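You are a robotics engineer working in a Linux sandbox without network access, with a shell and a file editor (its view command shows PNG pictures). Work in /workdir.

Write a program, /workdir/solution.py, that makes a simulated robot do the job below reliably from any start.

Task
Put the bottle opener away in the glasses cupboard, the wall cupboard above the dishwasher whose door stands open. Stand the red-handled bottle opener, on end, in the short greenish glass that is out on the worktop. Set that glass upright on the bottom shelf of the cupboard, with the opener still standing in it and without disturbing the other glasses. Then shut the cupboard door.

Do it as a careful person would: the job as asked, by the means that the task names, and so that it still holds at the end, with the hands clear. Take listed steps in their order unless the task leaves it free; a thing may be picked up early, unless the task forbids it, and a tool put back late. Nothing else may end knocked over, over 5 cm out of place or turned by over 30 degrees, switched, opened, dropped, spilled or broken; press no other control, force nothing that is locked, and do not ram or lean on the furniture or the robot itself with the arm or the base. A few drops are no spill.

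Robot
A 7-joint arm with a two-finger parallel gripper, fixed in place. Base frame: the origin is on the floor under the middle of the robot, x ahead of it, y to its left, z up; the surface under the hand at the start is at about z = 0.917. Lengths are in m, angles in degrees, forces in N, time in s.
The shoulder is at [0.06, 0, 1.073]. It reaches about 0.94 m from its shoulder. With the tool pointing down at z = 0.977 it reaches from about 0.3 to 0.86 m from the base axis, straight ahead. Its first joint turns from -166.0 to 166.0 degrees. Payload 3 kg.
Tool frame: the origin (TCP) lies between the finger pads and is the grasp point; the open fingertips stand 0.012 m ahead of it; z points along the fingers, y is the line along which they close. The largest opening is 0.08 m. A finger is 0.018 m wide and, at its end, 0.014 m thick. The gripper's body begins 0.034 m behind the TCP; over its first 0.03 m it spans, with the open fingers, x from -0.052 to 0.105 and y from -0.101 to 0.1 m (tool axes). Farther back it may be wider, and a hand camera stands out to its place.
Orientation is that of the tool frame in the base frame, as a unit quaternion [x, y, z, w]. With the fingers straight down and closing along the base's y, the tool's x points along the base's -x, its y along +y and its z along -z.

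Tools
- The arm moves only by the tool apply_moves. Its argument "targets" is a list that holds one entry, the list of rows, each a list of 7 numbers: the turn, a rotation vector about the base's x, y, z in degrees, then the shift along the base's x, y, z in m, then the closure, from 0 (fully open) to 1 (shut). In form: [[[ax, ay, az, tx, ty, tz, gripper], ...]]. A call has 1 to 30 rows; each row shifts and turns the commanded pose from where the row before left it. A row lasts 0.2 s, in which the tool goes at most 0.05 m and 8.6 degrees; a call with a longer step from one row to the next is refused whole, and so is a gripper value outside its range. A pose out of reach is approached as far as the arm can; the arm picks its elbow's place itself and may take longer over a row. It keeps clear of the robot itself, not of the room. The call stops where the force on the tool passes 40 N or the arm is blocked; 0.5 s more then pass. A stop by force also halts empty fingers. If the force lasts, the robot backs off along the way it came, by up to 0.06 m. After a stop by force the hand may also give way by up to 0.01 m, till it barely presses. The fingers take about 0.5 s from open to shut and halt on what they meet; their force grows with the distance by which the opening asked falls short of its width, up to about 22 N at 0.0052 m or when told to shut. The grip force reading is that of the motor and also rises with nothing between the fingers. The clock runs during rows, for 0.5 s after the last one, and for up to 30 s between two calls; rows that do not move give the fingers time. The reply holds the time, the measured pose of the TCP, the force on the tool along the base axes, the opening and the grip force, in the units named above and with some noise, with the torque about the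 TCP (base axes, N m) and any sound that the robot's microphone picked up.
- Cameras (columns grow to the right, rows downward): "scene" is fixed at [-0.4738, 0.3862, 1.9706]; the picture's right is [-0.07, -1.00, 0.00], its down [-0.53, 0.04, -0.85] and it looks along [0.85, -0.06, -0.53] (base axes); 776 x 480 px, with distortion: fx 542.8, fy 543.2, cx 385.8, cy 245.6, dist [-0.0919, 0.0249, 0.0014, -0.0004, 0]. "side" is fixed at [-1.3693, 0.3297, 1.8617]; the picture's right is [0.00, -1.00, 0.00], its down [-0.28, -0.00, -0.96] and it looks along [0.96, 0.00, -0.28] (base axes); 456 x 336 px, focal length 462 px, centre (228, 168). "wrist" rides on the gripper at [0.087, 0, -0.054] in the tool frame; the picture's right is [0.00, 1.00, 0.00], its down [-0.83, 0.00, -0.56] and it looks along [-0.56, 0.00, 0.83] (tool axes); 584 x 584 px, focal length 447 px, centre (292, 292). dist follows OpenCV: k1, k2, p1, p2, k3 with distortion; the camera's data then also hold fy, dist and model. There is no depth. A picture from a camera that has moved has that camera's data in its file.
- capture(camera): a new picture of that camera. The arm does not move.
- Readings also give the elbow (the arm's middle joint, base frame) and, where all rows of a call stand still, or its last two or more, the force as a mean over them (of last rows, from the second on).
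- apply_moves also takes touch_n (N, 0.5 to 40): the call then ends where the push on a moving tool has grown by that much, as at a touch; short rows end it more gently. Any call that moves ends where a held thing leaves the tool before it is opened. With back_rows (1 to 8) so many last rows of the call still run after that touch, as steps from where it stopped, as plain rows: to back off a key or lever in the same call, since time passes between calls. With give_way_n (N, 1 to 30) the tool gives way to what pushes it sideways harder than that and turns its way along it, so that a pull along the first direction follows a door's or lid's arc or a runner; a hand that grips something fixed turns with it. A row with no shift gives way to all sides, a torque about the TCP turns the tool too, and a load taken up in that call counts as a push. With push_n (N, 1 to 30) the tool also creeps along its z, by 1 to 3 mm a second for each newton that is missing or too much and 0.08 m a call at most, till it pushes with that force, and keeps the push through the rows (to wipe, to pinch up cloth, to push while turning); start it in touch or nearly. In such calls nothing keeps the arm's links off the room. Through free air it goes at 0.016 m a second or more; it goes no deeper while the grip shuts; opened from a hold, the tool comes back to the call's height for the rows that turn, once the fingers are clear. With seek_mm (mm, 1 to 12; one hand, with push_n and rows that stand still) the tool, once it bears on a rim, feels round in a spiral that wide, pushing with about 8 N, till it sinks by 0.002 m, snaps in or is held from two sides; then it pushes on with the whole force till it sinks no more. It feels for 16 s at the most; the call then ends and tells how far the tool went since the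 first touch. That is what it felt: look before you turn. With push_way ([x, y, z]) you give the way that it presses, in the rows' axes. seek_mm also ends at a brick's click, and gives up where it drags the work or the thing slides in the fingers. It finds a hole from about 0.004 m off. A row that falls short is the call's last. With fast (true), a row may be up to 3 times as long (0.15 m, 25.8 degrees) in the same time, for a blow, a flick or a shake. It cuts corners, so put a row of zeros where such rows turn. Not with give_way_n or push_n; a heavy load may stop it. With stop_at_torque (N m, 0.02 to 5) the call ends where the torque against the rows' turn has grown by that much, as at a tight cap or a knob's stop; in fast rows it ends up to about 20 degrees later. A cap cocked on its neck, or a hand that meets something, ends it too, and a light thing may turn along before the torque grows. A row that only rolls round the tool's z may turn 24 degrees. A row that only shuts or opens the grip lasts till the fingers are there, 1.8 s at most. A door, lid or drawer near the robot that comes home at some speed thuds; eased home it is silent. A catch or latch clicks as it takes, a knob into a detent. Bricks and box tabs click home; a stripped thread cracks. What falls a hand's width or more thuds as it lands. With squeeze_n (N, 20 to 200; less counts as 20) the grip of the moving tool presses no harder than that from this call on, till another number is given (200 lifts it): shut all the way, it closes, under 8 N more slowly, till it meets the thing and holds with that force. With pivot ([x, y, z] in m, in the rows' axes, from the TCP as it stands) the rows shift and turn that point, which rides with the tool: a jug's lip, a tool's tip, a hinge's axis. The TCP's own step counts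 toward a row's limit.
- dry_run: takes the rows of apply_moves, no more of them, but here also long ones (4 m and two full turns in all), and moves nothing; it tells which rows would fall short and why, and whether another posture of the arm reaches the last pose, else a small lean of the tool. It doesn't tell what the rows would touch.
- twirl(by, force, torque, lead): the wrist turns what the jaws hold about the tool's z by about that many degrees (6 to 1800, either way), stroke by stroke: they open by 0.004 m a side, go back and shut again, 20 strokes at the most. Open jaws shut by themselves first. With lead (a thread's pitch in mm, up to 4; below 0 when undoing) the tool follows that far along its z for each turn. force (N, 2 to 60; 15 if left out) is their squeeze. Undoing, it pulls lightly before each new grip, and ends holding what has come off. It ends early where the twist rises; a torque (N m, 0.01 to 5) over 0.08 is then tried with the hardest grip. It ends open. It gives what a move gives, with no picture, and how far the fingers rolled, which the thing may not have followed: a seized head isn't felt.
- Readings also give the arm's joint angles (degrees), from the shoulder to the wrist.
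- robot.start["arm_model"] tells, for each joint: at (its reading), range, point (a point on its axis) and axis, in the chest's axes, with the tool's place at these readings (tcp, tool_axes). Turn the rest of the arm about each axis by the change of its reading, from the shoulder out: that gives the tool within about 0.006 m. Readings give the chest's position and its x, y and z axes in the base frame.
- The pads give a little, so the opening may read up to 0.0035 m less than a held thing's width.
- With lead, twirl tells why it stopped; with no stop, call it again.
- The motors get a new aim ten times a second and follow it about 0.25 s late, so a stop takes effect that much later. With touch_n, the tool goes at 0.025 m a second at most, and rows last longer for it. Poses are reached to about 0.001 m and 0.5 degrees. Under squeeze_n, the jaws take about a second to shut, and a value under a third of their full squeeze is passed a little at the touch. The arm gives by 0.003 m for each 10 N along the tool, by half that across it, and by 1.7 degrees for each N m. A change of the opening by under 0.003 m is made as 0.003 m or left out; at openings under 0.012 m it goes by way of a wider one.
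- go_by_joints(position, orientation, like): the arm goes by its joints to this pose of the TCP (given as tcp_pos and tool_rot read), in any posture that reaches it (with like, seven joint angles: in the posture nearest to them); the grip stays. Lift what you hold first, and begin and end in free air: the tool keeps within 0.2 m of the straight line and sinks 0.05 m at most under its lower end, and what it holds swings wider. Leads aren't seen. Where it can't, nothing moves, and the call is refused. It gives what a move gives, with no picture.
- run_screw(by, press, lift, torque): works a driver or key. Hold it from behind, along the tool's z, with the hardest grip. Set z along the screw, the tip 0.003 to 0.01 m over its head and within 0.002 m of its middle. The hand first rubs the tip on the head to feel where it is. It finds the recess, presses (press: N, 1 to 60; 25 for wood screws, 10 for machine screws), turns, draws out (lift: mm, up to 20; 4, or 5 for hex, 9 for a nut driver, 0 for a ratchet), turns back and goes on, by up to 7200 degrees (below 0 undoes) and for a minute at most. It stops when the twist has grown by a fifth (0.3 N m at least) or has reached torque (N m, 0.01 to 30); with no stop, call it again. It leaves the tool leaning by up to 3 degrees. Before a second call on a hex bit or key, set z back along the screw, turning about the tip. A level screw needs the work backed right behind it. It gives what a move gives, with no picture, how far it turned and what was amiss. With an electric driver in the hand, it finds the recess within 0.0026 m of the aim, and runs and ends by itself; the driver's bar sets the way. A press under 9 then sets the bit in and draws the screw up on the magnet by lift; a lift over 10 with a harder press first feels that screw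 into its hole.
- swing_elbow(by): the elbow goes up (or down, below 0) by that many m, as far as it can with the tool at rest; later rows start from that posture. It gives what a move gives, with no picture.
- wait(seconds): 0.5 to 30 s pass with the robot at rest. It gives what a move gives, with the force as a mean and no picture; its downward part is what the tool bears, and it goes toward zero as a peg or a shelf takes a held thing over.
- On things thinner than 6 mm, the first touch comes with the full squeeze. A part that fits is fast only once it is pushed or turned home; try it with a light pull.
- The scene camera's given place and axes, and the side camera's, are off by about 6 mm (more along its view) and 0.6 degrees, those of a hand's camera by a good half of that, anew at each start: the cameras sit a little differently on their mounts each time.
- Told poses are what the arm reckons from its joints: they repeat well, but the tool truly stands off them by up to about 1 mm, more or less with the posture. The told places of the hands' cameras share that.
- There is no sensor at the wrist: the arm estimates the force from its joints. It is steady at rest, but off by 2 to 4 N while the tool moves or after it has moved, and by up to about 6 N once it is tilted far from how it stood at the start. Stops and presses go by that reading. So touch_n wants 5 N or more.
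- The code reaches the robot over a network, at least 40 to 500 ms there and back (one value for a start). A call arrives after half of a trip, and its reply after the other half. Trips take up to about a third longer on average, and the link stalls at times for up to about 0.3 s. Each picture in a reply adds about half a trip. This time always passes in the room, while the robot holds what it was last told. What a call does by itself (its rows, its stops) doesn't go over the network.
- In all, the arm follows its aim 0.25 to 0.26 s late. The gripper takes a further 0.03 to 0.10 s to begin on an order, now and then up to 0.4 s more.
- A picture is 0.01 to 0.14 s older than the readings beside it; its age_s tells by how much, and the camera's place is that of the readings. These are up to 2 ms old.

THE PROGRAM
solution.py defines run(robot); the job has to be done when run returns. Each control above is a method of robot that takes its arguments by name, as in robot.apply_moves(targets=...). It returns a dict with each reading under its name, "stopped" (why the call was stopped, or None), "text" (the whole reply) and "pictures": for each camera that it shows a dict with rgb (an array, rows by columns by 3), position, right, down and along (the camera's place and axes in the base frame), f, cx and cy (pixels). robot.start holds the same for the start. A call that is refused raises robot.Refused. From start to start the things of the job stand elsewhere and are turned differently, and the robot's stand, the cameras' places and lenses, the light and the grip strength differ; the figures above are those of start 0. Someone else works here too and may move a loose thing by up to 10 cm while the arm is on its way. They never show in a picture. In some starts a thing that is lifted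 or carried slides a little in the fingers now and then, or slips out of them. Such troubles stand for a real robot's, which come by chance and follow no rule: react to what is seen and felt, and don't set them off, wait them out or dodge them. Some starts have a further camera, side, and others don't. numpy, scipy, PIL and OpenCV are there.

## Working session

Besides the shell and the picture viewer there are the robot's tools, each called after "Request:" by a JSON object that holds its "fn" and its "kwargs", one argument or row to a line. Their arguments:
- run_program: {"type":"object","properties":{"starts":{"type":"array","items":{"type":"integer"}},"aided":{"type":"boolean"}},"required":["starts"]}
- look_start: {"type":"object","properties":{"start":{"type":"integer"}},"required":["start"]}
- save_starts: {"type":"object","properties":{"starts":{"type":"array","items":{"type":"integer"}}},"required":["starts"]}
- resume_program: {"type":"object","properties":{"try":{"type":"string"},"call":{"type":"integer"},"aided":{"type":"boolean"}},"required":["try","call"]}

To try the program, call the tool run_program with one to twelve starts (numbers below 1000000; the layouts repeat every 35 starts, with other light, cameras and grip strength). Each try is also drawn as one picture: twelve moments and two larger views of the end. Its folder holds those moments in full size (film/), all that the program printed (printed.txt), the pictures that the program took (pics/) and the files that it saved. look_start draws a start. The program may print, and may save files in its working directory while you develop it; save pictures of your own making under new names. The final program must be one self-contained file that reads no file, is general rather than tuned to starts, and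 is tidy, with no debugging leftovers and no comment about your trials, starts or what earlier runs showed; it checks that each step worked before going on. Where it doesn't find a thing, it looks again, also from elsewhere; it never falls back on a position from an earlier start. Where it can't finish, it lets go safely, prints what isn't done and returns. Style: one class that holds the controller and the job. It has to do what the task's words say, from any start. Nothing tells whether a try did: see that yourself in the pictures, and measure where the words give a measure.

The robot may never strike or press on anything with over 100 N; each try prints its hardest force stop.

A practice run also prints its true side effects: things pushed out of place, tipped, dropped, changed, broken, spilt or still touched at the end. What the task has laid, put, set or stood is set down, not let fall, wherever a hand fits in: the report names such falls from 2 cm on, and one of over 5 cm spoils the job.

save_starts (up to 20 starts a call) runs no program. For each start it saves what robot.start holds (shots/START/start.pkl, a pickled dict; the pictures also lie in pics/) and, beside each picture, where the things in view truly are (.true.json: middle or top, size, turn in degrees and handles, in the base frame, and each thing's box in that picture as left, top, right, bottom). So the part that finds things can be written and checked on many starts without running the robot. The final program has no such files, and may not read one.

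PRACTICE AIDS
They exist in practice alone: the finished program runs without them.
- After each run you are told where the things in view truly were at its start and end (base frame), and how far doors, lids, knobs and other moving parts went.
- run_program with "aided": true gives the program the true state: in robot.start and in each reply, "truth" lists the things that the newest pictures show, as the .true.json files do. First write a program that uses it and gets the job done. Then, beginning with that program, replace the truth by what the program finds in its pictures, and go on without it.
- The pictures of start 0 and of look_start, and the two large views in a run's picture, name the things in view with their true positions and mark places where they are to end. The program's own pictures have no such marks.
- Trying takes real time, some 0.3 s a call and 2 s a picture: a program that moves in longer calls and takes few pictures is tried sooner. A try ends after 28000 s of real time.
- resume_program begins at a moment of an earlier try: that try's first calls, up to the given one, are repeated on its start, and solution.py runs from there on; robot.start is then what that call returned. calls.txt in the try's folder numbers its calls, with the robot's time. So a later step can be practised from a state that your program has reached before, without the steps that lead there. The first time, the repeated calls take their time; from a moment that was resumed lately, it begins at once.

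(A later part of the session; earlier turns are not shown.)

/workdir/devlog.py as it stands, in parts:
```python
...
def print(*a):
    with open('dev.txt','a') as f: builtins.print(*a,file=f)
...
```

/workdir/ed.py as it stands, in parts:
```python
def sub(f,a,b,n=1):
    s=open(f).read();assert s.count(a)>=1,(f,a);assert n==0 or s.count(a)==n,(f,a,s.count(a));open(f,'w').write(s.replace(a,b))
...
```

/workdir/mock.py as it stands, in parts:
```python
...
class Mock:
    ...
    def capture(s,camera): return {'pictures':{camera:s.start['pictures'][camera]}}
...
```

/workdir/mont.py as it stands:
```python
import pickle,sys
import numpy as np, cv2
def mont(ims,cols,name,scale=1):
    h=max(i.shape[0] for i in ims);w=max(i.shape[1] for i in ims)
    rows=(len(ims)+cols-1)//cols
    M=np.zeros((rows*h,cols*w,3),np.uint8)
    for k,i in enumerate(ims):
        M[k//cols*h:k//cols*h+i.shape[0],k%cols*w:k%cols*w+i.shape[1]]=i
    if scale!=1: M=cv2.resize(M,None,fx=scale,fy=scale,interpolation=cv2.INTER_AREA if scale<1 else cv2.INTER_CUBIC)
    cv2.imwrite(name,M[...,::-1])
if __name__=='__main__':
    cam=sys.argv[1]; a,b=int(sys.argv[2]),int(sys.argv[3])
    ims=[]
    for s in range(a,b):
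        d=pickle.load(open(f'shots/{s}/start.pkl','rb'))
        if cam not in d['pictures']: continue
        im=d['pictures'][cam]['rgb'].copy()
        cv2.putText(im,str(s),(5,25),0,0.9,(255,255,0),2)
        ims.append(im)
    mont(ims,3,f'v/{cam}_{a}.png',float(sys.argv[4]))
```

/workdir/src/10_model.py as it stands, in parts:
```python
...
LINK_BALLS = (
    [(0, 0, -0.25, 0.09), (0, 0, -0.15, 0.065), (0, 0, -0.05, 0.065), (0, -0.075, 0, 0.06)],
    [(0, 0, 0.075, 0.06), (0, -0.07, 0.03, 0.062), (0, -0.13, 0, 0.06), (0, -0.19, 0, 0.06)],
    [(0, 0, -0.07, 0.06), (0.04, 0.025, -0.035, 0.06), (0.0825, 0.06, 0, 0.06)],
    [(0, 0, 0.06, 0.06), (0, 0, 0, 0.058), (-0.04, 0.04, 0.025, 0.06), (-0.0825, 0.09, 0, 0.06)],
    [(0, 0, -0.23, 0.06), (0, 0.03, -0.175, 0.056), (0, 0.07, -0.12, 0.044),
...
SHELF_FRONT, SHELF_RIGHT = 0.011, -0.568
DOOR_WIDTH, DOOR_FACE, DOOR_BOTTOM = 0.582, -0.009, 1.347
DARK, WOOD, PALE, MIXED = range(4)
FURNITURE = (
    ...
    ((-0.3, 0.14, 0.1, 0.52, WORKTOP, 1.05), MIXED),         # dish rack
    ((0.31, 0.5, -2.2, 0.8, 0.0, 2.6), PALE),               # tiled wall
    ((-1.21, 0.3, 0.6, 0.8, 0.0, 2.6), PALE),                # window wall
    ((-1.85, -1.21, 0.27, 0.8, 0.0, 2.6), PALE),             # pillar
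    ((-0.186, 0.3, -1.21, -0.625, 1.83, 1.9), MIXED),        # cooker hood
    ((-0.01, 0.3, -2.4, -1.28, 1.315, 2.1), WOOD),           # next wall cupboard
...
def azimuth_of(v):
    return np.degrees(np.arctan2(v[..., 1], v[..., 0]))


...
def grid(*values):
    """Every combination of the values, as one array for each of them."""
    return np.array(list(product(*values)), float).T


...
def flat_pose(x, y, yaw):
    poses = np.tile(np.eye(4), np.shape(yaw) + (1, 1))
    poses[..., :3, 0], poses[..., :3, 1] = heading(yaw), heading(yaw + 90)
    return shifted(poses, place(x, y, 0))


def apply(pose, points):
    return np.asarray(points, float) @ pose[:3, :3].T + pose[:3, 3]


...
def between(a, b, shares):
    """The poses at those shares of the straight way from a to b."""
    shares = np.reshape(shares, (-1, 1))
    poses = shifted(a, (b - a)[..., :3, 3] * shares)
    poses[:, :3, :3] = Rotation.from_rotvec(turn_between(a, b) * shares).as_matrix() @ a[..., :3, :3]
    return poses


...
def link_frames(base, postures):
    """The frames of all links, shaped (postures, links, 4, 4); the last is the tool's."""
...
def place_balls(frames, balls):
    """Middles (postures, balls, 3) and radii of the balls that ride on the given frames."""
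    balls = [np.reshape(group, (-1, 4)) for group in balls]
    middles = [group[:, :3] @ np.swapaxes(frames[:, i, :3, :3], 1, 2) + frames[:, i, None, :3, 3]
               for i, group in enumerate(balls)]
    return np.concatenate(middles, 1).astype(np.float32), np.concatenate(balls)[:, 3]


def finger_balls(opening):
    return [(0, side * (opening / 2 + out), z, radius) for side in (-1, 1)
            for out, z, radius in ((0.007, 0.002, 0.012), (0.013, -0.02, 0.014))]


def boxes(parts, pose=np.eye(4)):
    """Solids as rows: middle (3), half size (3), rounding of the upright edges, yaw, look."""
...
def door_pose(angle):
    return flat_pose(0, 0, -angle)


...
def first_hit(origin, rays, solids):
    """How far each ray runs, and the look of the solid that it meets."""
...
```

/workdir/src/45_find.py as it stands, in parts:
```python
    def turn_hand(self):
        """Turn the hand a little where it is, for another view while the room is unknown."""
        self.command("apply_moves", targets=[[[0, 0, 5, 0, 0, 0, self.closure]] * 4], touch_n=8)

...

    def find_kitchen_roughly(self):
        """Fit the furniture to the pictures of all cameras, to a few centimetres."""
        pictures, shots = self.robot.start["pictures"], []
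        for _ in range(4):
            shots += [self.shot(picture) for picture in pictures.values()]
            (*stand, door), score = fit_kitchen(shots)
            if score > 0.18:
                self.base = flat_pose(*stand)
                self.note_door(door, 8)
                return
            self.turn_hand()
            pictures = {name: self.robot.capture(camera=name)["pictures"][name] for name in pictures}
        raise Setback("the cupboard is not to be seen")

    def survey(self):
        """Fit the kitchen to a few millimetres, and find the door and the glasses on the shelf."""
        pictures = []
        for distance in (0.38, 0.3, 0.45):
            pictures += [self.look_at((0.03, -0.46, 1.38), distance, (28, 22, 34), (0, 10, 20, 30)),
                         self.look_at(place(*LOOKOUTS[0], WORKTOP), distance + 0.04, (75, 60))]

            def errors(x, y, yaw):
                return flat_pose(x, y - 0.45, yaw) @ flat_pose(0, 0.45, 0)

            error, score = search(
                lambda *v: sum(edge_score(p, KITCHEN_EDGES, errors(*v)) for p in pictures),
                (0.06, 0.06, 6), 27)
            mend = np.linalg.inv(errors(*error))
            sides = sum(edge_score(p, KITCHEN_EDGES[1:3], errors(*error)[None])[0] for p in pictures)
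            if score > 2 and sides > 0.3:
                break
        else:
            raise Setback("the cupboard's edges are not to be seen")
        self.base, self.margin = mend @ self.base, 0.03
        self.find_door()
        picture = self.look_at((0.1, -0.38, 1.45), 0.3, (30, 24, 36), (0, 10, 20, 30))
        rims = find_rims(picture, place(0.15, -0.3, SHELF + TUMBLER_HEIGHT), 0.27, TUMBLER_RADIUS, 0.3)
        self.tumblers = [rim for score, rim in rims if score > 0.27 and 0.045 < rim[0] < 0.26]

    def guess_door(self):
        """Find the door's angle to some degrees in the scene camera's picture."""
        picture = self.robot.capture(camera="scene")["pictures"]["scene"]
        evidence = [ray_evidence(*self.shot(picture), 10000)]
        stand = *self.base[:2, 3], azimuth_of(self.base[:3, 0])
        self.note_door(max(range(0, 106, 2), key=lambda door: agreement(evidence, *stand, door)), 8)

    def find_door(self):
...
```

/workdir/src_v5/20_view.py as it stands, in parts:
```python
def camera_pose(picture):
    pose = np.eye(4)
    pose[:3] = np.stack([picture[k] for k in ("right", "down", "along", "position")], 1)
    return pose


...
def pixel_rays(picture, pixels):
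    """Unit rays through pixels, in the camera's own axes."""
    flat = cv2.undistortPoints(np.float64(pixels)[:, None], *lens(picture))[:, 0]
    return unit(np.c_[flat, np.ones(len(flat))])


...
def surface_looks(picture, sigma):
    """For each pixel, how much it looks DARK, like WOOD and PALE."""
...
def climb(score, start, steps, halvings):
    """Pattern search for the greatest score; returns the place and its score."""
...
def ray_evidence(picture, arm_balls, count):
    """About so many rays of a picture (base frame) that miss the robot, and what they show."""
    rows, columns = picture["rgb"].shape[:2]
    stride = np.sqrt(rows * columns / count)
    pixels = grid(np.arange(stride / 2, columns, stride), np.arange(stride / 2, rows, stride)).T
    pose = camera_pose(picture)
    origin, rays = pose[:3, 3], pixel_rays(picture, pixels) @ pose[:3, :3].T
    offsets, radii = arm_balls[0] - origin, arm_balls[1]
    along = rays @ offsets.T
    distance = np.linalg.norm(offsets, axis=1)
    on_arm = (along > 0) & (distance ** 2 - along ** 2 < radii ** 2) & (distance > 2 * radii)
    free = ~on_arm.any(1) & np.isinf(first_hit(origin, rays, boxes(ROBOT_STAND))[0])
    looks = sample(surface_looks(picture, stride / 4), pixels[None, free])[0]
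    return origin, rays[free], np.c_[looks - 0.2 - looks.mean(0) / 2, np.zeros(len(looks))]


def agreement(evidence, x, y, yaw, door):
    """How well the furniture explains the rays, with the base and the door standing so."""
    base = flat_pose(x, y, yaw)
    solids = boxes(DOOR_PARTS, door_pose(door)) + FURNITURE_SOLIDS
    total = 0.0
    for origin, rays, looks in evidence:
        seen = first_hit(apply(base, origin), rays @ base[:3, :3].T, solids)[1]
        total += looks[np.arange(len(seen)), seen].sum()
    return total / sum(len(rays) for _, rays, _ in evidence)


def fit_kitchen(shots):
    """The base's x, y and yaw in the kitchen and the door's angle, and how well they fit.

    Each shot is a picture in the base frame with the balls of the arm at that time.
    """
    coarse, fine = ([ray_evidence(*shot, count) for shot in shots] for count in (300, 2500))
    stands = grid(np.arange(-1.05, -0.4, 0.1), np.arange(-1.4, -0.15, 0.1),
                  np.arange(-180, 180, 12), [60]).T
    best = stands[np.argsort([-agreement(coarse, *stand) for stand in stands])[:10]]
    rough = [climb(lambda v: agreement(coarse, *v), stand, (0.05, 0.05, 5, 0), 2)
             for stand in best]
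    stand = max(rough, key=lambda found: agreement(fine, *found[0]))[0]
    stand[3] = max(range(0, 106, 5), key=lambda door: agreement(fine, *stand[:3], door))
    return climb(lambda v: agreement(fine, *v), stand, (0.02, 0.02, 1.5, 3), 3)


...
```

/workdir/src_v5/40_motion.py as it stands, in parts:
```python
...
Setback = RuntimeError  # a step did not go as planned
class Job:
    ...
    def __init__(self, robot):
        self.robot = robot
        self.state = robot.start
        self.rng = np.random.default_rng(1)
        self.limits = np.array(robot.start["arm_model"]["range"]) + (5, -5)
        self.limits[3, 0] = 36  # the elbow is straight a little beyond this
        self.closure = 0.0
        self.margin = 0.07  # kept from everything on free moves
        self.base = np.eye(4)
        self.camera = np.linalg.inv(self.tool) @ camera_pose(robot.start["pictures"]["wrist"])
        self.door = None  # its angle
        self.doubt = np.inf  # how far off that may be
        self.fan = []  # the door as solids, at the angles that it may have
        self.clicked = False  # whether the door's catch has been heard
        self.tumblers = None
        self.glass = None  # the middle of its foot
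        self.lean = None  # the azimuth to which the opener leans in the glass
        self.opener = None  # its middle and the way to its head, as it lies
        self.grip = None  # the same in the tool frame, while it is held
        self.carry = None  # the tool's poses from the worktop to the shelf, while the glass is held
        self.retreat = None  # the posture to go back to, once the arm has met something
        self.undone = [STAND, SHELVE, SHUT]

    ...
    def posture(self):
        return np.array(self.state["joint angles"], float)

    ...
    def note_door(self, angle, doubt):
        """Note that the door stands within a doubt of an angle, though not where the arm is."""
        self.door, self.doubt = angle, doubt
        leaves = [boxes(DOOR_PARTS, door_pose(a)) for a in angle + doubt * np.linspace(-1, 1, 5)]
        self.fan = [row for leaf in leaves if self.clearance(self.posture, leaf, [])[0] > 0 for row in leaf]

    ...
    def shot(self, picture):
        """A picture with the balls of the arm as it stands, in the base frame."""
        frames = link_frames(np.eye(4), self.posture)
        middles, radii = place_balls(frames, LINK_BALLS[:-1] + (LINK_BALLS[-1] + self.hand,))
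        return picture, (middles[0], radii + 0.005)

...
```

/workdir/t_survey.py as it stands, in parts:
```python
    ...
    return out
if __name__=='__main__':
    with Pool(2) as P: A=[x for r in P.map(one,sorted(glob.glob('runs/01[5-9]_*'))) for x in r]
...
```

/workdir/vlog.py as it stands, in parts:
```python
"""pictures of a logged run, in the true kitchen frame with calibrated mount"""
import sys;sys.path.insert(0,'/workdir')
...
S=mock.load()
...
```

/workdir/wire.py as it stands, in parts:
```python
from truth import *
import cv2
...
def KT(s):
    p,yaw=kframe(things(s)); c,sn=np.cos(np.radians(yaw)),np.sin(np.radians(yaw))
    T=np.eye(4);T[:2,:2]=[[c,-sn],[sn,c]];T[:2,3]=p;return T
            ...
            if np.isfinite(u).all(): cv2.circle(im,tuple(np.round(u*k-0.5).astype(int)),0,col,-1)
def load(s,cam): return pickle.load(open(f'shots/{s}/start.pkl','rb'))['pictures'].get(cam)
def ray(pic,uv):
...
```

```bash
cd /workdir && export OMP_NUM_THREADS=1 OPENBLAS_NUM_THREADS=1 && cat > t_loc2.py <<'E'
from vlog import *
from wire import KT
import time
from multiprocessing import Pool
def shots_of(s,noside=False):
    d=pickle.load(open(f'shots/{s}/start.pkl','rb'))
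    C,R=S.place_balls(S.link_frames(np.eye(4),d['joint angles']),S.LINK_BALLS[:6]+(S.LINK_BALLS[6]+S.finger_balls(.08),))
    return [(p,(C[0],R+.005)) for c,p in d['pictures'].items() if not(noside and c=='side')]
def true(s):
    B=np.linalg.inv(KT(s));return np.array([*B[:2,3],S.azimuth_of(B[:3,0]),62])
def err(s,v):
    E=S.flat_pose(*v[:3])@KT(s);return np.array([*(S.apply(E,[0,-.45,0])-[0,-.45,0])[:2],S.azimuth_of(E[:3,0]),v[3]])
if __name__=='__main__':
    np.set_printoptions(precision=3);ims=[]
    for s in (183,103,157,155,190,131):
        sh=shots_of(s);fine=[S.ray_evidence(*x,2500) for x in sh];v,sc=S.fit_kitchen(sh)
        t,ts=S.climb(lambda v:S.agreement(fine,*v),true(s),(.02,.02,1.5,3),3)
        print(s,len(sh),'fit',err(s,v),round(sc,3),'from truth',err(s,t),round(ts,3),'at truth',round(S.agreement(fine,*true(s)),3),'true',true(s))
        print('    door profile',np.array([S.agreement(fine,*t[:3],a) for a in range(40,111,5)]))
        im=sh[0][0]['rgb'].copy();cv2.putText(im,str(s),(5,25),0,0.9,(255,255,0),2);ims.append(im)
    mont(ims,3,'v/loc.png',.75)
E
python3 t_loc2.py
```

```text
183 3 fit [ -0.038   0.039 -14.    114.75 ] 0.376 from truth [-0.007 -0.003 -0.75  62.75 ] 0.356 at truth 0.354 true [-0.583 -0.703 45.    62.   ]
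    door profile [0.333 0.339 0.344 0.349 0.354 0.356 0.355 0.352 0.348 0.344 0.338 0.334 0.331 0.329 0.327]
103 3 fit [-0.007  0.015 -0.25  76.5  ] 0.433 from truth [-0.005  0.015  0.    62.75 ] 0.433 at truth 0.427 true [-0.633 -0.553  0.    62.   ]
    door profile [0.402 0.41  0.418 0.425 0.431 0.433 0.432 0.433 0.433 0.432 0.428 0.426 0.419 0.413 0.405]
157 3 fit [-0.002 -0.057 -2.    68.   ] 0.337 from truth [-0.004 -0.053 -2.25  67.25 ] 0.338 at truth 0.331 true [-0.583 -0.603 45.    62.   ]
    door profile [0.32  0.324 0.329 0.333 0.336 0.337 0.337 0.336 0.335 0.334 0.333 0.332 0.332 0.33  0.328]
155 3 fit [-0.007  0.008  0.    71.5  ] 0.423 from truth [-0.003  0.006 -0.375 59.75 ] 0.424 at truth 0.42 true [-0.583 -0.703 45.    62.   ]
    door profile [0.405 0.413 0.418 0.422 0.424 0.424 0.424 0.423 0.423 0.423 0.423 0.422 0.421 0.42  0.417]
190 2 fit [-0.011 -0.03  -2.75  70.25 ] 0.336 from truth [-0.009 -0.027 -2.625 68.75 ] 0.335 at truth 0.298 true [-0.583 -0.703 45.    62.   ]
    door profile [0.316 0.323 0.327 0.331 0.333 0.335 0.335 0.336 0.335 0.334 0.333 0.331 0.329 0.326 0.323]
131 3 fit [-0.017 -0.026 -0.375 64.25 ] 0.437 from truth [-0.015 -0.024 -0.375 64.25 ] 0.438 at truth 0.424 true [-0.683 -0.503  0.    62.   ]
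    door profile [0.398 0.409 0.418 0.426 0.433 0.437 0.433 0.43  0.429 0.428 0.427 0.427 0.428 0.428 0.427]
```

View /workdir/v/loc.png

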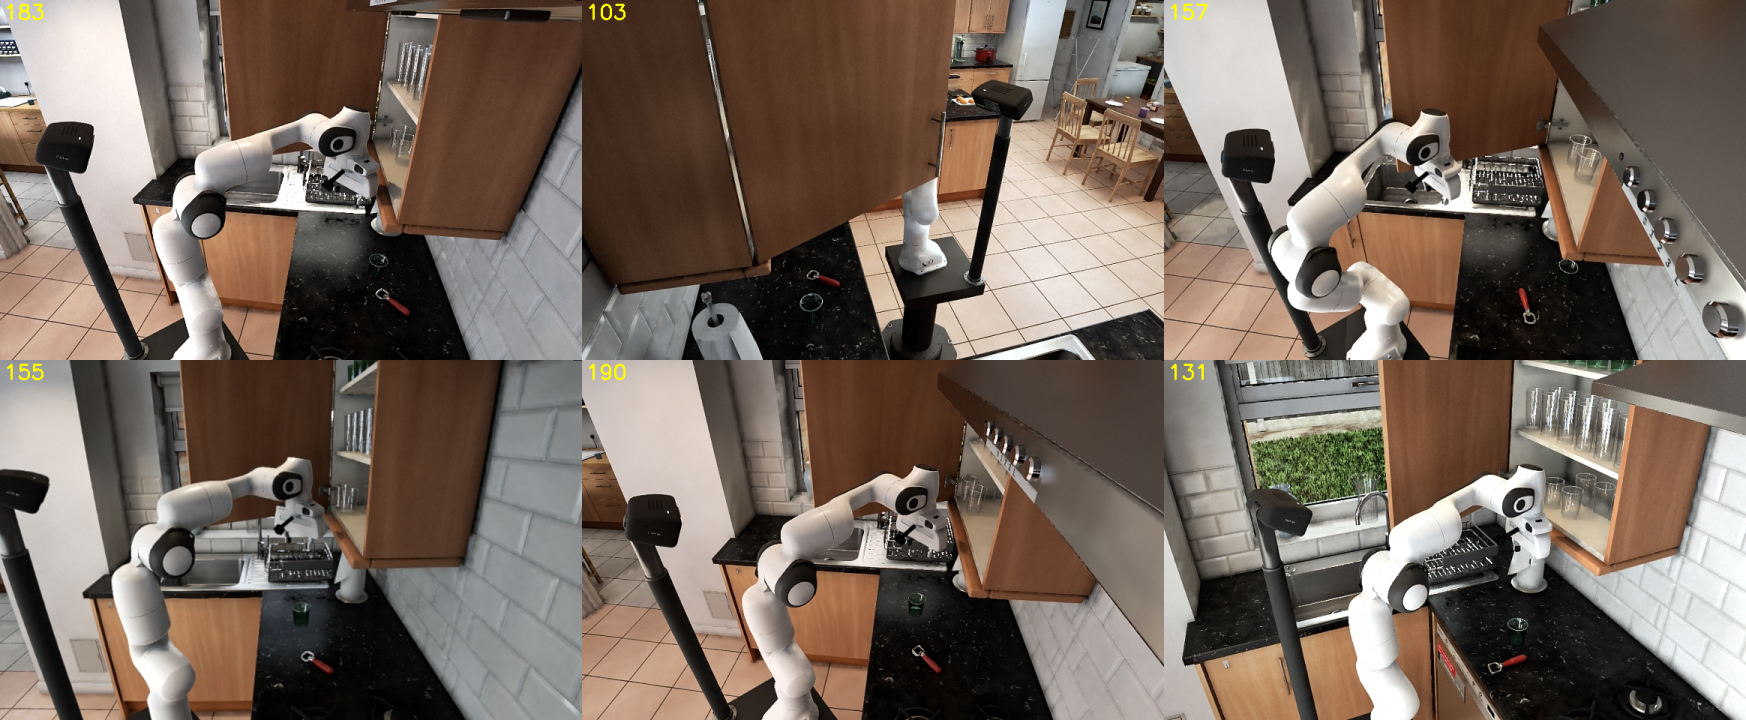

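```bash
cd /workdir && export OMP_NUM_THREADS=1 OPENBLAS_NUM_THREADS=1 && cat > t_loc3.py <<'E'
from t_loc2 import *
COL=np.array([(20,20,20),(200,110,30),(230,230,230),(60,60,200)])
def render(p,v,size=(440,300)):
    r,c=p['rgb'].shape[:2];u=S.grid(np.linspace(0,r-1,size[1]),np.linspace(0,c-1,size[0])).T[:,::-1]
    pose=S.flat_pose(*v[:3])@S.camera_pose(p);rays=S.pixel_rays(p,u)@pose[:3,:3].T
    seen=S.first_hit(pose[:3,3],rays,S.boxes(S.DOOR_PARTS,S.door_pose(v[3]))+S.FURNITURE_SOLIDS)[1]
    return np.uint8(COL[seen]).reshape(size[1],size[0],3),pose[:3,3]
if __name__=='__main__':
    ims=[]
    for a in sys.argv[1:]:
        s,k=map(int,a.split(':'));sh=shots_of(s);v,sc=S.fit_kitchen(sh);p=sh[k][0]
        for j,x in enumerate(sh): e=[S.ray_evidence(*x,2500)];print(s,j,'true %.3f fit %.3f'%(S.agreement(e,*true(s)),S.agreement(e,*v)),len(e[0][1]),render(x[0],true(s),(4,4))[1])
        ims+=[cv2.resize(p['rgb'],(440,300)),cv2.resize(np.uint8(S.surface_looks(p,3)@COL[:3]),(440,300)),render(p,true(s))[0],render(p,v)[0]]
    mont(ims,4,'v/loc3.png')
E
python3 t_loc3.py 183:0 183:2 157:0 157:2
```

```text
183 0 true 0.427 fit 0.382 2075 [-0.1873 -1.2579  1.8326]
183 1 true 0.318 fit 0.303 2156 [-0.1643 -0.4512  1.3584]
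183 2 true 0.317 fit 0.445 2065 [0.0919 0.6238 1.616 ]
183 0 true 0.427 fit 0.382 2075 [-0.1873 -1.2579  1.8326]
183 1 true 0.318 fit 0.303 2156 [-0.1643 -0.4512  1.3584]
183 2 true 0.317 fit 0.445 2065 [0.0919 0.6238 1.616 ]
157 0 true 0.241 fit 0.269 2098 [-0.238  -1.1894  1.934 ]
157 1 true 0.308 fit 0.305 2163 [-0.4376 -0.3967  1.3589]
157 2 true 0.449 fit 0.441 2058 [-0.2791 -2.0668  1.8048]
157 0 true 0.241 fit 0.269 2098 [-0.238  -1.1894  1.934 ]
157 1 true 0.308 fit 0.305 2163 [-0.4376 -0.3967  1.3589]
157 2 true 0.449 fit 0.441 2058 [-0.2791 -2.0668  1.8048]
```

View /workdir/v/loc3.png

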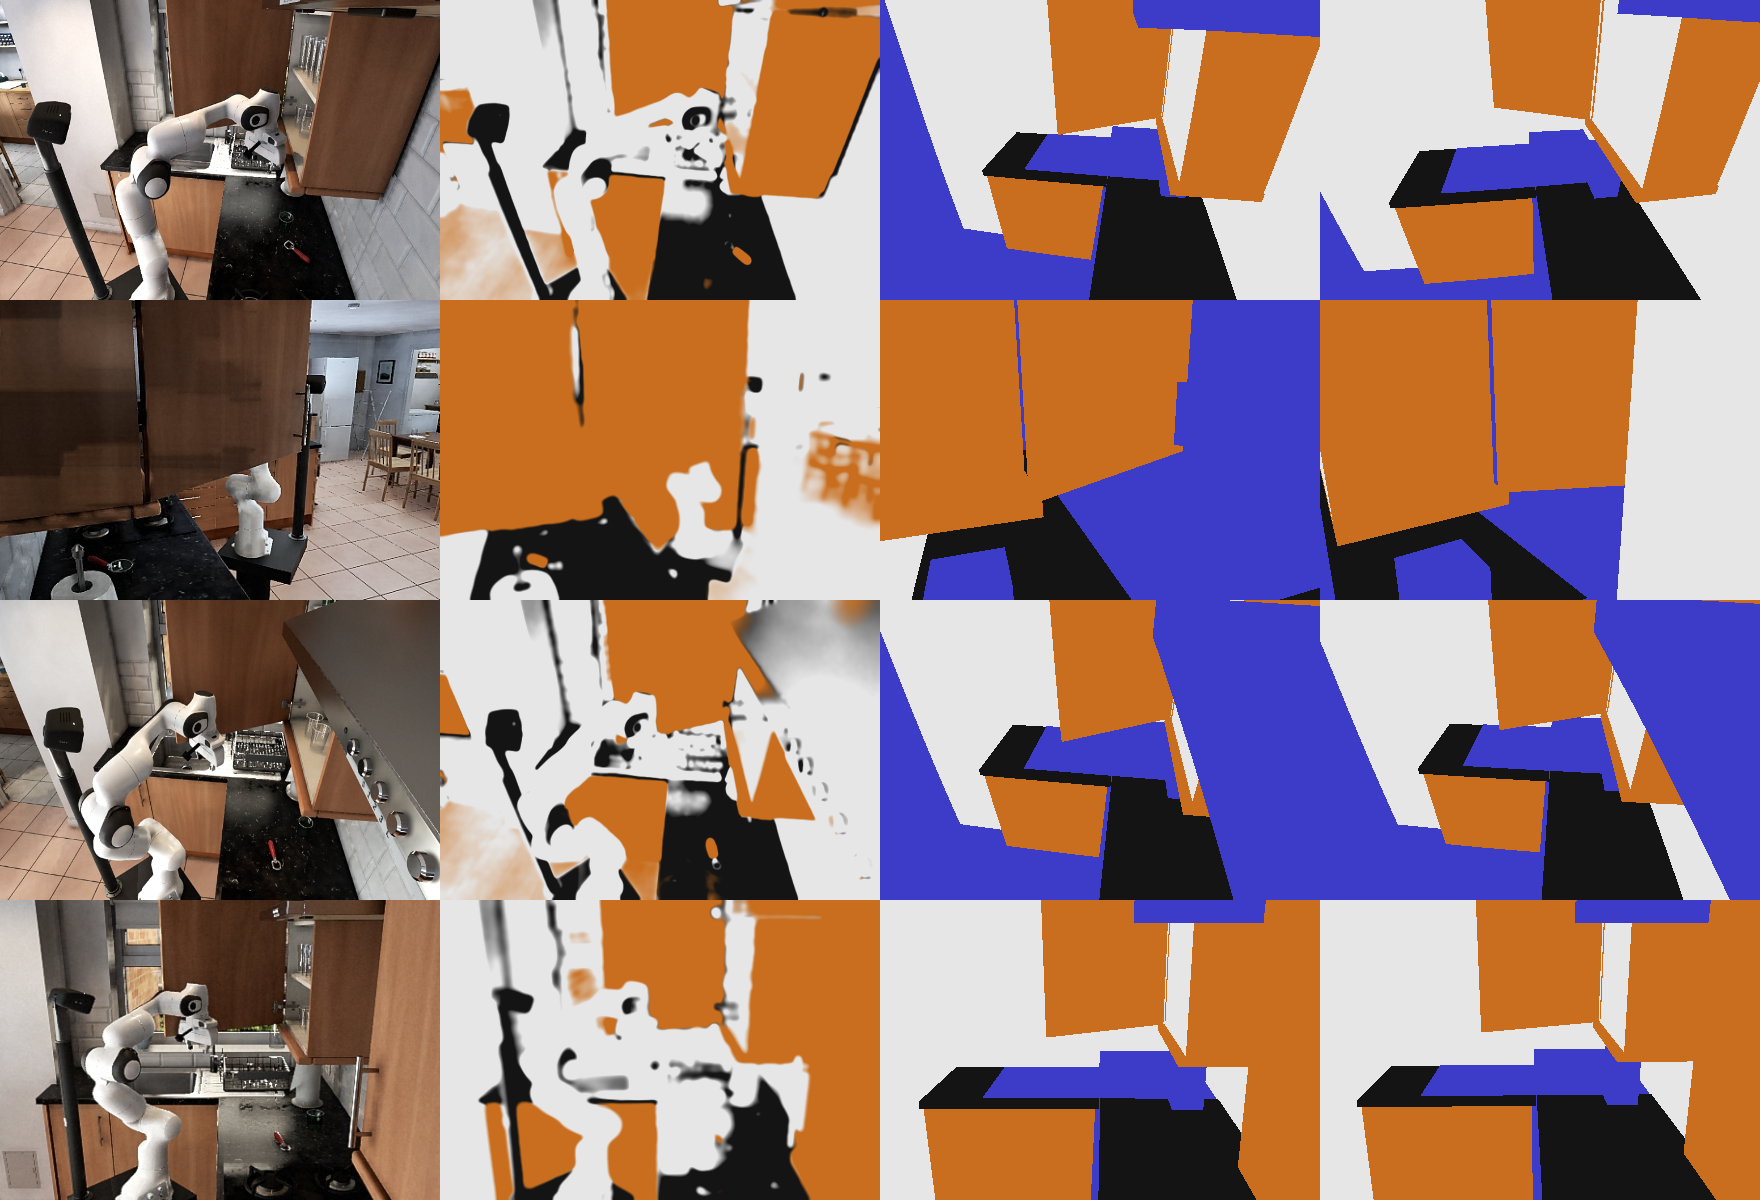

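```bash
cd /workdir && export OMP_NUM_THREADS=1 OPENBLAS_NUM_THREADS=1; cat > t_loc4.py <<'E'
from t_loc2 import *
import os
ALL=list(range(40))+list(range(100,200))
def evid(s):
    sh=shots_of(s);return [[S.ray_evidence(*x,c) for x in sh] for c in (300,2500)],true(s)
if not os.path.exists('/tmp/ev.pkl'):
    with Pool(2) as P: pickle.dump(dict(zip(ALL,P.map(evid,ALL))),open('/tmp/ev.pkl','wb'))
EV=pickle.load(open('/tmp/ev.pkl','rb'))
if __name__=='__main__':
    np.set_printoptions(precision=3)
    near=[]
    for s,((c,f),t) in EV.items():
        for e in f:
            o=S.apply(S.flat_pose(*t[:3]),e[0])
            if o[2]>1.7 and -1.6<o[1]<-.6 and o[0]>-.5: near.append((s,[e],t,o))
    print(len(near));print(np.array([n[3] for n in near])[::4].T)
    base=list(S.FURNITURE_SOLIDS)
    def sc(v):
        S.FURNITURE_SOLIDS=base[:12]+S.boxes([((v[0],.3,-1.21,v[1],v[2],v[3]),S.MIXED)])+base[13:]
        return np.mean([S.agreement(e,*t) for _,e,t,_ in near])
    v0=np.array([-.186,-.625,1.83,1.9]);print(sc(v0))
    for k in range(4): print(k,np.array([sc(v0+np.eye(4)[k]*d) for d in np.arange(-.03,.061,.01)]))
E
python3 t_loc4.py
```

```text
55
[[-0.241 -0.405 -0.365 -0.249 -0.346 -0.344 -0.454 -0.205 -0.389 -0.348 -0.218 -0.248 -0.372 -0.411]
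 [-1.117 -1.203 -1.135 -1.523 -1.158 -1.469 -1.092 -0.973 -1.015 -1.065 -1.223 -1.316 -1.157 -0.913]
 [ 1.917  1.903  2.006  2.043  2.005  2.181  2.029  2.163  2.095  2.064  1.925  1.903  1.937  2.179]]
0.36774199035763155
0 [0.341 0.35  0.359 0.368 0.376 0.383 0.387 0.389 0.389 0.39 ]
1 [0.37  0.369 0.368 0.368 0.367 0.366 0.365 0.365 0.365 0.364]
2 [0.338 0.347 0.357 0.368 0.376 0.38  0.382 0.383 0.383 0.383]
3 [0.37  0.37  0.369 0.368 0.367 0.366 0.365 0.364 0.363 0.362]
```

```bash
cd /workdir && export OMP_NUM_THREADS=1 OPENBLAS_NUM_THREADS=1 && cat > t_loc5.py <<'E'
from t_loc4 import *
base=list(S.FURNITURE_SOLIDS)
def setup(hood,k):
    S.FURNITURE_SOLIDS=base[:12]+(S.boxes([((hood[0],.3,-1.21,-.625,hood[1],1.9),S.MIXED)]) if hood else [])+base[13:]
    def ev(E): return [(o,r,np.c_[l[:,:3],k*np.maximum(l[:,2],0)]) for o,r,l in E]
    return ev
def one(a):
    s,hood,k=a;ev=setup(hood,k);(c,f),t=EV[s];f=ev(f)
    v,sc=S.climb(lambda v:S.agreement(f,*v),t,(.02,.02,1.5,0),3)
    return err(s,v)[:3]*(1000,1000,1)
if __name__=='__main__':
    np.set_printoptions(precision=1)
    for hood,k in eval(sys.argv[1]):
        with Pool(2) as P: M=np.array(P.map(one,[(s,hood,k) for s in ALL]))
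        print(hood,k,'mean',M.mean(0),'sd',M.std(0),'max',np.abs(M).max(0),np.array(ALL)[np.abs(M).argmax(0)],flush=True)
E
time timeout 570 python3 t_loc5.py "[((-.186,1.83),0),((-.17,1.86),0),((-.15,1.87),0),(None,0),((-.17,1.86),.5),((-.17,1.86),1),((-.186,1.83),1)]"
```

```text
(-0.186, 1.83) 0 mean [-7.4 -3.2 -0.6] sd [5.8 9.8 0.8] max [22.4 53.   4.1] [176 157   1]
(-0.17, 1.86) 0 mean [-5.7 -1.8 -0.2] sd [5.4 7.3 0.6] max [19.4 24.5  1.5] [ 26 131 198]
(-0.15, 1.87) 0 mean [-5.9 -1.6 -0.2] sd [5.4 7.8 0.6] max [19.4 30.   1.5] [ 26 177 102]
None 0 mean [-6.  -2.2 -0.3] sd [5.3 7.9 0.6] max [19.4 24.5  1.5] [ 26 131 121]
(-0.17, 1.86) 0.5 mean [-5.7 -0.  -0. ] sd [5.7 6.8 0.7] max [22.  23.5  3.4] [144 177 160]
(-0.17, 1.86) 1 mean [-5.5  1.5  0.2] sd [6.  7.6 0.8] max [22.  27.4  3.4] [144   1  23]
(-0.186, 1.83) 1 mean [-7.5 -0.9 -0.2] sd [5.5 7.2 0.6] max [22.  22.4  1.9] [144  24   1]
real	4m13.965s
user	5m41.932s
sys	2m28.127s
```

```bash
cd /workdir && export OMP_NUM_THREADS=1 OPENBLAS_NUM_THREADS=1 MALLOC_TRIM_THRESHOLD_=2000000000 MALLOC_MMAP_THRESHOLD_=1000000000 && cat > t_loc6.py <<'E'
from t_loc5 import *
def glob_(a):
    s,k,noside=a;ev=setup((-.17,1.86),k);(c,f),t=EV[s]
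    if noside and len(c)<3: return [0,0,0,62,1,.4,62,62,62]
    c,f=ev(c[:2 if noside else 3]),ev(f[:2 if noside else 3])
    stands=S.grid(np.arange(-1.05,-.4,.1),np.arange(-1.4,-.15,.1),np.arange(-180,180,12),[60]).T
    best=stands[np.argsort([-S.agreement(c,*x) for x in stands])[:10]]
    rough=[S.climb(lambda v:S.agreement(c,*v),x,(.05,.05,5,0),2)[0] for x in best]
    sc=[S.agreement(f,*x) for x in rough];stand=rough[np.argmax(sc)].copy()
    far=[a for a,x in zip(sc,rough) if np.abs(err(s,x)[:3]/(.1,.1,9)).max()>1]
    stand[3]=max(range(0,106,5),key=lambda d:S.agreement(f,*stand[:3],d))
    v,top=S.climb(lambda v:S.agreement(f,*v),stand,(.02,.02,1.5,3),3)
    A=np.arange(0,106,2.);pr=np.array([S.agreement(f,*v[:3],a) for a in A])
    return [*(err(s,v)*(1000,1000,1,1)),max(sc)-max(far+[-.5]),top]+[A[(pr-p*A).argmax()] for p in (1e-4,2e-4,4e-4)]
if __name__=='__main__':
    np.set_printoptions(precision=3)
    for k,noside in eval(sys.argv[1]):
        with Pool(2) as P: M=np.array(P.map(glob_,[(s,k,noside) for s in ALL]))
        print(k,noside,'\n min',M.min(0),'\n max',M.max(0),'\n sd',M.std(0),flush=True)
        for s,m in zip(ALL,M):
            if np.abs(m[:3]/(30,30,3)).max()>1 or m[4]<.02 or abs(m[7]-62)>7: print('   ',s,m,flush=True)
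E
(python3 t_loc6.py "[(0,0),(.5,0),(1,0),(0,1),(.5,1),(1,1)]" > m0.txt 2>&1 &) ; sleep 570; cat m0.txt
```

```text
0 0 
 min [-38.478 -26.198 -14.     56.25    0.      0.283   0.      0.      0.   ] 
 max [ 16.658  39.396   2.875 114.75    0.964   0.473  72.     72.     66.   ] 
 sd [ 6.745  8.915  1.36   5.118  0.279  0.036  5.629  7.603 13.485]
    102 [ -4.246 -26.198   0.625  56.25    0.899   0.408   0.      0.      0.   ]
    135 [-0.395  2.129 -0.5   62.     0.017  0.356 62.    62.    62.   ]
    139 [-6.133 -9.273 -0.5   64.25   0.017  0.377 64.    64.    62.   ]
    142 [-16.558  -8.163  -0.125  59.25    0.891   0.392  60.      0.      0.   ]
    183 [-38.478  39.396 -14.    114.75    0.      0.377  72.     72.     62.   ]
0.5 0 
 min [-21.668 -26.198  -1.875  56.25    0.028   0.3     0.      0.      0.   ] 
 max [12.511 29.507  3.25  75.75   0.974  0.483 68.    68.    66.   ] 
 sd [ 6.078  8.005  0.713  2.435  0.195  0.028  5.558  7.561 13.501]
    102 [ -4.246 -26.198   0.625  56.25    0.915   0.423   0.      0.      0.   ]
    142 [ -1.558 -13.163  -0.125  59.25    0.899   0.401  58.      0.      0.   ]
    160 [ 2.383 25.49   3.25  62.25   0.858  0.362 62.    62.    62.   ]
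```

```bash
cd /workdir && export OMP_NUM_THREADS=1 OPENBLAS_NUM_THREADS=1 MALLOC_TRIM_THRESHOLD_=2000000000 MALLOC_MMAP_THRESHOLD_=1000000000 && cat > t_loc7.py <<'E'
from t_loc5 import *
np.set_printoptions(precision=1)
ev=setup((-.17,1.86),.5);A=np.arange(0,106,5.);P={}
for s in ALL:
    (c,f),t=EV[s];f=ev(f)
    P[s]=np.array([[S.agreement([e],*t[:3],a) for a in A] for e in f])
pickle.dump(P,open('/tmp/prof.pkl','wb'))
order=sorted(P,key=lambda s:P[s].mean(0)[12]-P[s].mean(0)[:10].max())
for s in order[:6]:
    p=P[s].mean(0);print(s,(p-p.max())*1000)
E
python3 t_loc7.py; sleep 420; cat m0.txt | tail -n +17
```

```text
102 [  -2.1   -3.8   -3.7   -5.1   -6.6   -6.7   -4.7   -4.    -3.5   -1.8   -2.1   -1.2    0.    -7.2  -24.9  -43.6  -61.7  -81.1  -97.4 -114.  -132.8 -152.3]
1 [-101.   -96.1  -89.6  -81.6  -68.   -51.5  -33.2  -20.3  -11.9   -5.9   -2.2   -0.2    0.    -0.6   -1.4   -2.4   -3.2   -4.3   -6.4   -8.   -10.   -11.7]
154 [-65.  -58.5 -49.7 -43.9 -37.1 -27.8 -23.8 -17.6 -12.2  -8.4  -5.5  -3.6  -1.1   0.   -0.5  -0.7  -1.   -2.4  -3.5  -6.5  -8.7 -10.6]
190 [-67.5 -64.8 -60.8 -52.6 -44.3 -66.9 -31.6 -24.6 -17.6 -12.1  -7.6  -4.3  -2.7  -0.3   0.    0.   -0.5  -2.1  -3.7  -5.9  -7.7 -10.7]
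32 [ -11.7  -11.8  -13.7  -15.1  -15.6  -15.2  -14.6  -12.7  -11.5  -10.2   -7.7   -6.9    0.   -12.   -27.2  -41.7  -57.1  -72.5  -83.8 -103.5 -117.6 -131.1]
142 [ -10.8  -10.8  -13.3  -14.   -13.8  -14.1  -13.3  -12.   -11.2  -10.4   -8.2   -6.6    0.   -10.   -26.   -39.7  -53.6  -67.8  -81.   -97.7 -111.7 -125.9]
1 0 
 min [-20.644 -26.198  -1.375  56.25    0.057   0.325   0.      0.      0.   ] 
 max [12.545 29.507  3.375 75.75   0.988  0.497 70.    66.    66.   ] 
 sd [ 6.581  8.836  0.809  2.6    0.174  0.025  5.611  9.133 13.506]
    23 [11.759  6.727  3.375 60.75   0.924  0.43  60.    60.    60.   ]
    32 [  1.208 -22.356   0.5    56.25    0.916   0.424  56.      0.      0.   ]
    38 [ 4.153 -1.094  3.    62.     0.911  0.414 62.    62.    62.   ]
    102 [ -9.246 -26.198   0.625  56.25    0.93    0.438   0.      0.      0.   ]
    142 [ -1.558 -13.163  -0.125  59.25    0.908   0.41   58.      0.      0.   ]
    160 [ 2.383 25.49   3.25  62.     0.916  0.427 62.    62.    62.   ]
0 1 
 min [ -90.464 -978.147  -26.       0.       0.       0.262    0.       0.       0.   ] 
 max [ 13.537  24.381   3.25  104.25    1.      0.481  76.     76.     66.   ] 
 sd [ 9.99  82.571  2.342  7.746  0.355  0.044 11.839 16.074 25.948]
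    5 [-1.399 -2.797 -0.125 60.     0.86   0.363 60.     0.     0.   ]
    18 [ -5.702 -20.955  -0.375  54.25    0.057   0.344   0.      0.      0.   ]
    23 [ -0.137 -20.795   0.625  74.25    0.043   0.352  70.     70.     58.   ]
    33 [-7.688  2.141  0.375 59.25   0.88   0.416  0.     0.     0.   ]
    102 [ -1.869 -26.022  -1.5    45.25    0.905   0.42    0.      0.      0.   ]
    103 [-2.226 24.381  0.125 76.5    0.041  0.395 76.    76.    62.   ]
    123 [-0.704 -9.531  0.75  58.5    0.866  0.37  58.     0.     0.   ]
    134 [-1.267 -1.949 -1.    62.25   0.873  0.377 62.     0.     0.   ]
    153 [-4.38  -7.535 -0.5   60.75   0.933  0.447 60.     2.     2.   ]
    160 [ 2.383 10.49   3.25  65.75   0.052  0.331 66.    60.    58.   ]
    168 [ -4.62  -13.507  -0.625  60.      0.861   0.364   2.      0.      0.   ]
    174 [-18.532 -18.545   3.    104.25    0.892   0.398  66.     66.     66.   ]
    185 [-18.178 -10.478  -1.5    63.5     0.02    0.369  62.     62.     62.   ]
    188 [ -9.668 -11.488   0.5    60.      0.923   0.428  60.      2.      2.   ]
    189 [ -90.464 -978.147  -26.       0.       0.       0.316    0.       0.       0.   ]
```

```bash
cd /workdir && for i in $(seq 56); do pgrep -f t_loc6.py >/dev/null || break; sleep 10; done; awk '/^0.5 1/,0' m0.txt | cut -c1-110
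```

```text
0.5 1 
 min [-28.327 -26.022  -1.875  45.25    0.025   0.307   0.      0.      0.   ] 
 max [ 12.883  33.855   3.25  104.25    1.      0.487  78.     78.     66.   ] 
 sd [ 7.357  8.717  0.859  5.604  0.271  0.033 10.737 16.009 25.645]
    5 [-7.951  7.86  -1.125 62.     0.9    0.404 62.     0.     0.   ]
    18 [ -5.16  -12.23   -0.5    56.25    0.077   0.375   0.      0.      0.   ]
    23 [ -0.137 -15.795   0.625  69.25    0.881   0.384  70.     70.     58.   ]
    33 [ -9.398 -13.216   1.25   55.      0.894   0.432   0.      0.      0.   ]
    38 [ 3.736 17.305  3.25  69.5    0.876  0.379 64.    62.    58.   ]
    102 [ -1.869 -26.022  -1.5    45.25    0.915   0.43    0.      0.      0.   ]
    103 [-11.339  33.855  -0.375  78.75    0.923   0.435  78.     78.     66.   ]
    123 [-4.011 -3.328  0.375 60.     0.892  0.402 60.     0.     0.   ]
    134 [-1.267 -1.949 -1.    62.25   0.894  0.399 62.     0.     0.   ]
    138 [ 0.602 -8.216  1.25  59.25   0.941  0.442 60.     2.     2.   ]
    153 [-4.38  -7.535 -0.5   60.75   0.944  0.458 60.     2.     2.   ]
    160 [ 2.383 20.49   3.25  66.5    0.874  0.382 66.    62.    56.   ]
    168 [ -8.55  -11.063  -0.875  61.25    0.887   0.396   2.      0.      0.   ]
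    174 [-18.532 -18.545   3.    104.25    0.905   0.41   66.     66.     66.   ]
    188 [ -8.761 -18.263   1.25   57.75    0.931   0.437  56.      4.      0.   ]
1 1 
 min [-28.327 -26.022  -1.5    45.25    0.003   0.34    0.      0.      0.   ] 
 max [ 13.537  33.855   3.5   104.25    1.      0.494  78.     78.     66.   ] 
 sd [ 8.008  9.547  0.96   5.327  0.279  0.026 10.958 15.352 25.59 ]
    5 [-9.225  6.37  -0.75  61.25   0.942  0.446 62.     0.     0.   ]
    8 [-8.58  11.773  1.375 65.5    0.003  0.354 66.    60.    56.   ]
    18 [ -4.62  -13.507  -0.625  56.25    0.901   0.407   0.      0.      0.   ]
    23 [12.383 -4.51   3.25  70.     0.913  0.422 70.    66.    56.   ]
    33 [-3.161  9.899  0.625 60.5    0.064  0.449  0.     0.     0.   ]
    38 [ 3.736 17.305  3.25  69.5    0.9    0.405 64.    62.    60.   ]
    102 [ -1.869 -26.022  -1.5    45.25    0.926   0.44    0.      0.      0.   ]
    103 [-11.339  33.855  -0.375  78.75    0.965   0.475  78.     78.     64.   ]
    112 [ -1.202 -13.943   3.125  72.75    0.904   0.41   76.     64.     62.   ]
    119 [13.005 14.251  3.125 62.75   0.933  0.438 62.    62.    60.   ]
    123 [-4.011 -3.328  0.375 60.     0.923  0.433 60.     0.     0.   ]
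    135 [ 2.417  9.04   0.125 60.75   0.937  0.438 54.    54.    54.   ]
    138 [ 0.602 -8.216  1.25  59.25   0.951  0.453 60.     2.     2.   ]
    153 [-4.38  -7.535 -0.5   60.75   0.955  0.469 60.     2.     2.   ]
    160 [ 1.132 27.963  3.5   65.75   0.921  0.433 64.    64.    60.   ]
    168 [-8.55  -1.063 -0.875 62.     0.921  0.429  0.     0.     0.   ]
    169 [-3.598 23.388  1.    63.     0.005  0.34  60.    60.    54.   ]
    171 [-3.058  2.678  2.125 81.25   0.934  0.442 72.    70.    66.   ]
    174 [-23.532 -23.545   3.    104.25    0.918   0.423  68.     68.     66.   ]
    182 [-12.912 -13.522   0.875  70.      0.924   0.43   70.     70.     62.   ]
    188 [ -8.761 -18.263   1.25   57.75    0.939   0.445  56.      4.      0.   ]
    196 [-22.139  13.069   0.     69.5     0.935   0.442  70.     70.     66.   ]
```

```bash
cd /workdir && export OMP_NUM_THREADS=1 OPENBLAS_NUM_THREADS=1 MALLOC_TRIM_THRESHOLD_=2000000000 MALLOC_MMAP_THRESHOLD_=1000000000 && python3 - <<'E'
from ed import *
f='src/10_model.py'
sub(f,'((-0.186, 0.3, -1.21, -0.625, 1.83, 1.9), MIXED),        # cooker hood','((-0.17, 0.3, -1.21, -0.625, 1.86, 1.9), MIXED),         # cooker hood')
sub(f,'''DOOR_WIDTH, DOOR_FACE, DOOR_BOTTOM = 0.582, -0.009, 1.347
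''','''DOOR_WIDTH, DOOR_FACE, DOOR_BOTTOM, DOOR_SWING = 0.582, -0.009, 1.347, 105
''')
sub(f,'''    ((0.31, 0.5, -2.2, 0.8, 0.0, 2.6), PALE),               # tiled wall''','''    ((0.31, 0.5, -2.2, 0.8, 0.0, 2.6), PALE),                # tiled wall''')
f='src/20_view.py'
sub(f,'''    """About so many rays of a picture (base frame) that miss the robot, and what they show."""''','''    """About so many rays of a picture (base frame) that miss the robot, and how each look suits them.

    What is MIXED, like the rest of the room, is more often pale than not.
    """''')
sub(f,'''    return origin, rays[free], np.c_[looks - 0.2 - looks.mean(0) / 2, np.zeros(len(looks))]
''','''    looks = looks - 0.2 - looks.mean(0) / 2
    return origin, rays[free], np.c_[looks, np.maximum(looks[:, PALE], 0) / 2]
''')
sub(f,'''def agreement(evidence, x, y, yaw, door):
''','''def agreement(evidence, x, y, yaw, door, likely_door=DOOR_SWING / 2):
''')
sub(f,'''    return total / sum(len(rays) for _, rays, _ in evidence)
''','''    return total / sum(len(rays) for _, rays, _ in evidence) - ((door - likely_door) / 400) ** 2
''')
sub(f,"np.arange(-180, 180, 12), [60]).T","np.arange(-180, 180, 12), [DOOR_SWING / 2]).T")
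sub(f,"max(range(0, 106, 5), key","max(range(0, DOOR_SWING, 5), key")
f='src/45_find.py'
between(f,'    def find_kitchen_roughly','    def survey','''    def find_kitchen_roughly(self):
        """Fit the furniture to the pictures of all cameras, to a few centimetres."""
        pictures = self.robot.start["pictures"]
        for _ in range(4):
            if self.shots:
                self.turn_hand()
                pictures = {name: self.robot.capture(camera=name)["pictures"][name] for name in pictures}
            self.shots = self.shots[-6:] + [self.shot(picture) for picture in pictures.values()]
            (*stand, door), score = fit_kitchen(self.shots)
            if score > 0.22:
                self.base = flat_pose(*stand)
                self.note_door(door, 10)
                return
        raise Setback("the cupboard is not to be seen")

''')
sub(f,'''        else:
            raise Setback("the cupboard's edges are not to be seen")''','''        else:
            self.door = None
            raise Setback("the cupboard's edges are not where they should be")''')
sub(f,'''        self.note_door(max(range(0, 106, 2), key=lambda door: agreement(evidence, *stand, door)), 8)
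''','''        angle = max(range(0, DOOR_SWING, 2), key=lambda door: agreement(evidence, *stand, door, self.door))
        self.note_door(angle, 10)
''')
f='src/40_motion.py'
sub(f,'''        self.door = None  # its angle
''','''        self.shots = []  # the pictures that the kitchen is roughly fitted to
        self.door = None  # its angle, once the kitchen has been found
''')
E
./build.sh; cat > t_loc8.py <<'E'
from t_loc2 import *
ALL=list(range(40))+list(range(100,200))
def one(a):
    v,sc=S.fit_kitchen(shots_of(*a));return [*(err(a[0],v)*(1000,1000,1,1)),sc]
if __name__=='__main__':
    np.set_printoptions(precision=2)
    for noside in (0,1):
        with Pool(2) as P: M=np.array(P.map(one,[(s,noside) for s in ALL]))
        print(noside,'\n min',M.min(0),'\n max',M.max(0),'\n mean',M.mean(0),'\n sd',M.std(0),flush=True)
        for s,m in zip(ALL,M):
            if np.abs((m[:4]-(0,0,0,62))/(30,30,3,8)).max()>1: print('   ',s,m,flush=True)
E
timeout 575 python3 t_loc8.py
```

```text
0 
 min [-23.33 -25.04  -1.38  56.5    0.3 ] 
 max [16.66 29.16  3.25 66.5   0.48] 
 mean [-5.76 -2.11  0.11 61.8   0.42] 
 sd [6.29 7.57 0.63 1.6  0.03]
    160 [ 2.38 20.49  3.25 60.75  0.36]
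1 
 min [-28.33 -30.83  -1.75  56.25   0.3 ] 
 max [16.66 22.14  3.25 76.5   0.49] 
 mean [-5.91 -2.41  0.18 62.03  0.41] 
 sd [7.56 9.17 0.83 2.61 0.03]
    38 [ 3.74 17.31  3.25 63.75  0.38]
    103 [-2.69 22.14  0.38 76.5   0.43]
    112 [-13.53 -30.83   1.38  66.5    0.38]
    160 [ 2.38 20.49  3.25 63.5   0.38]
```

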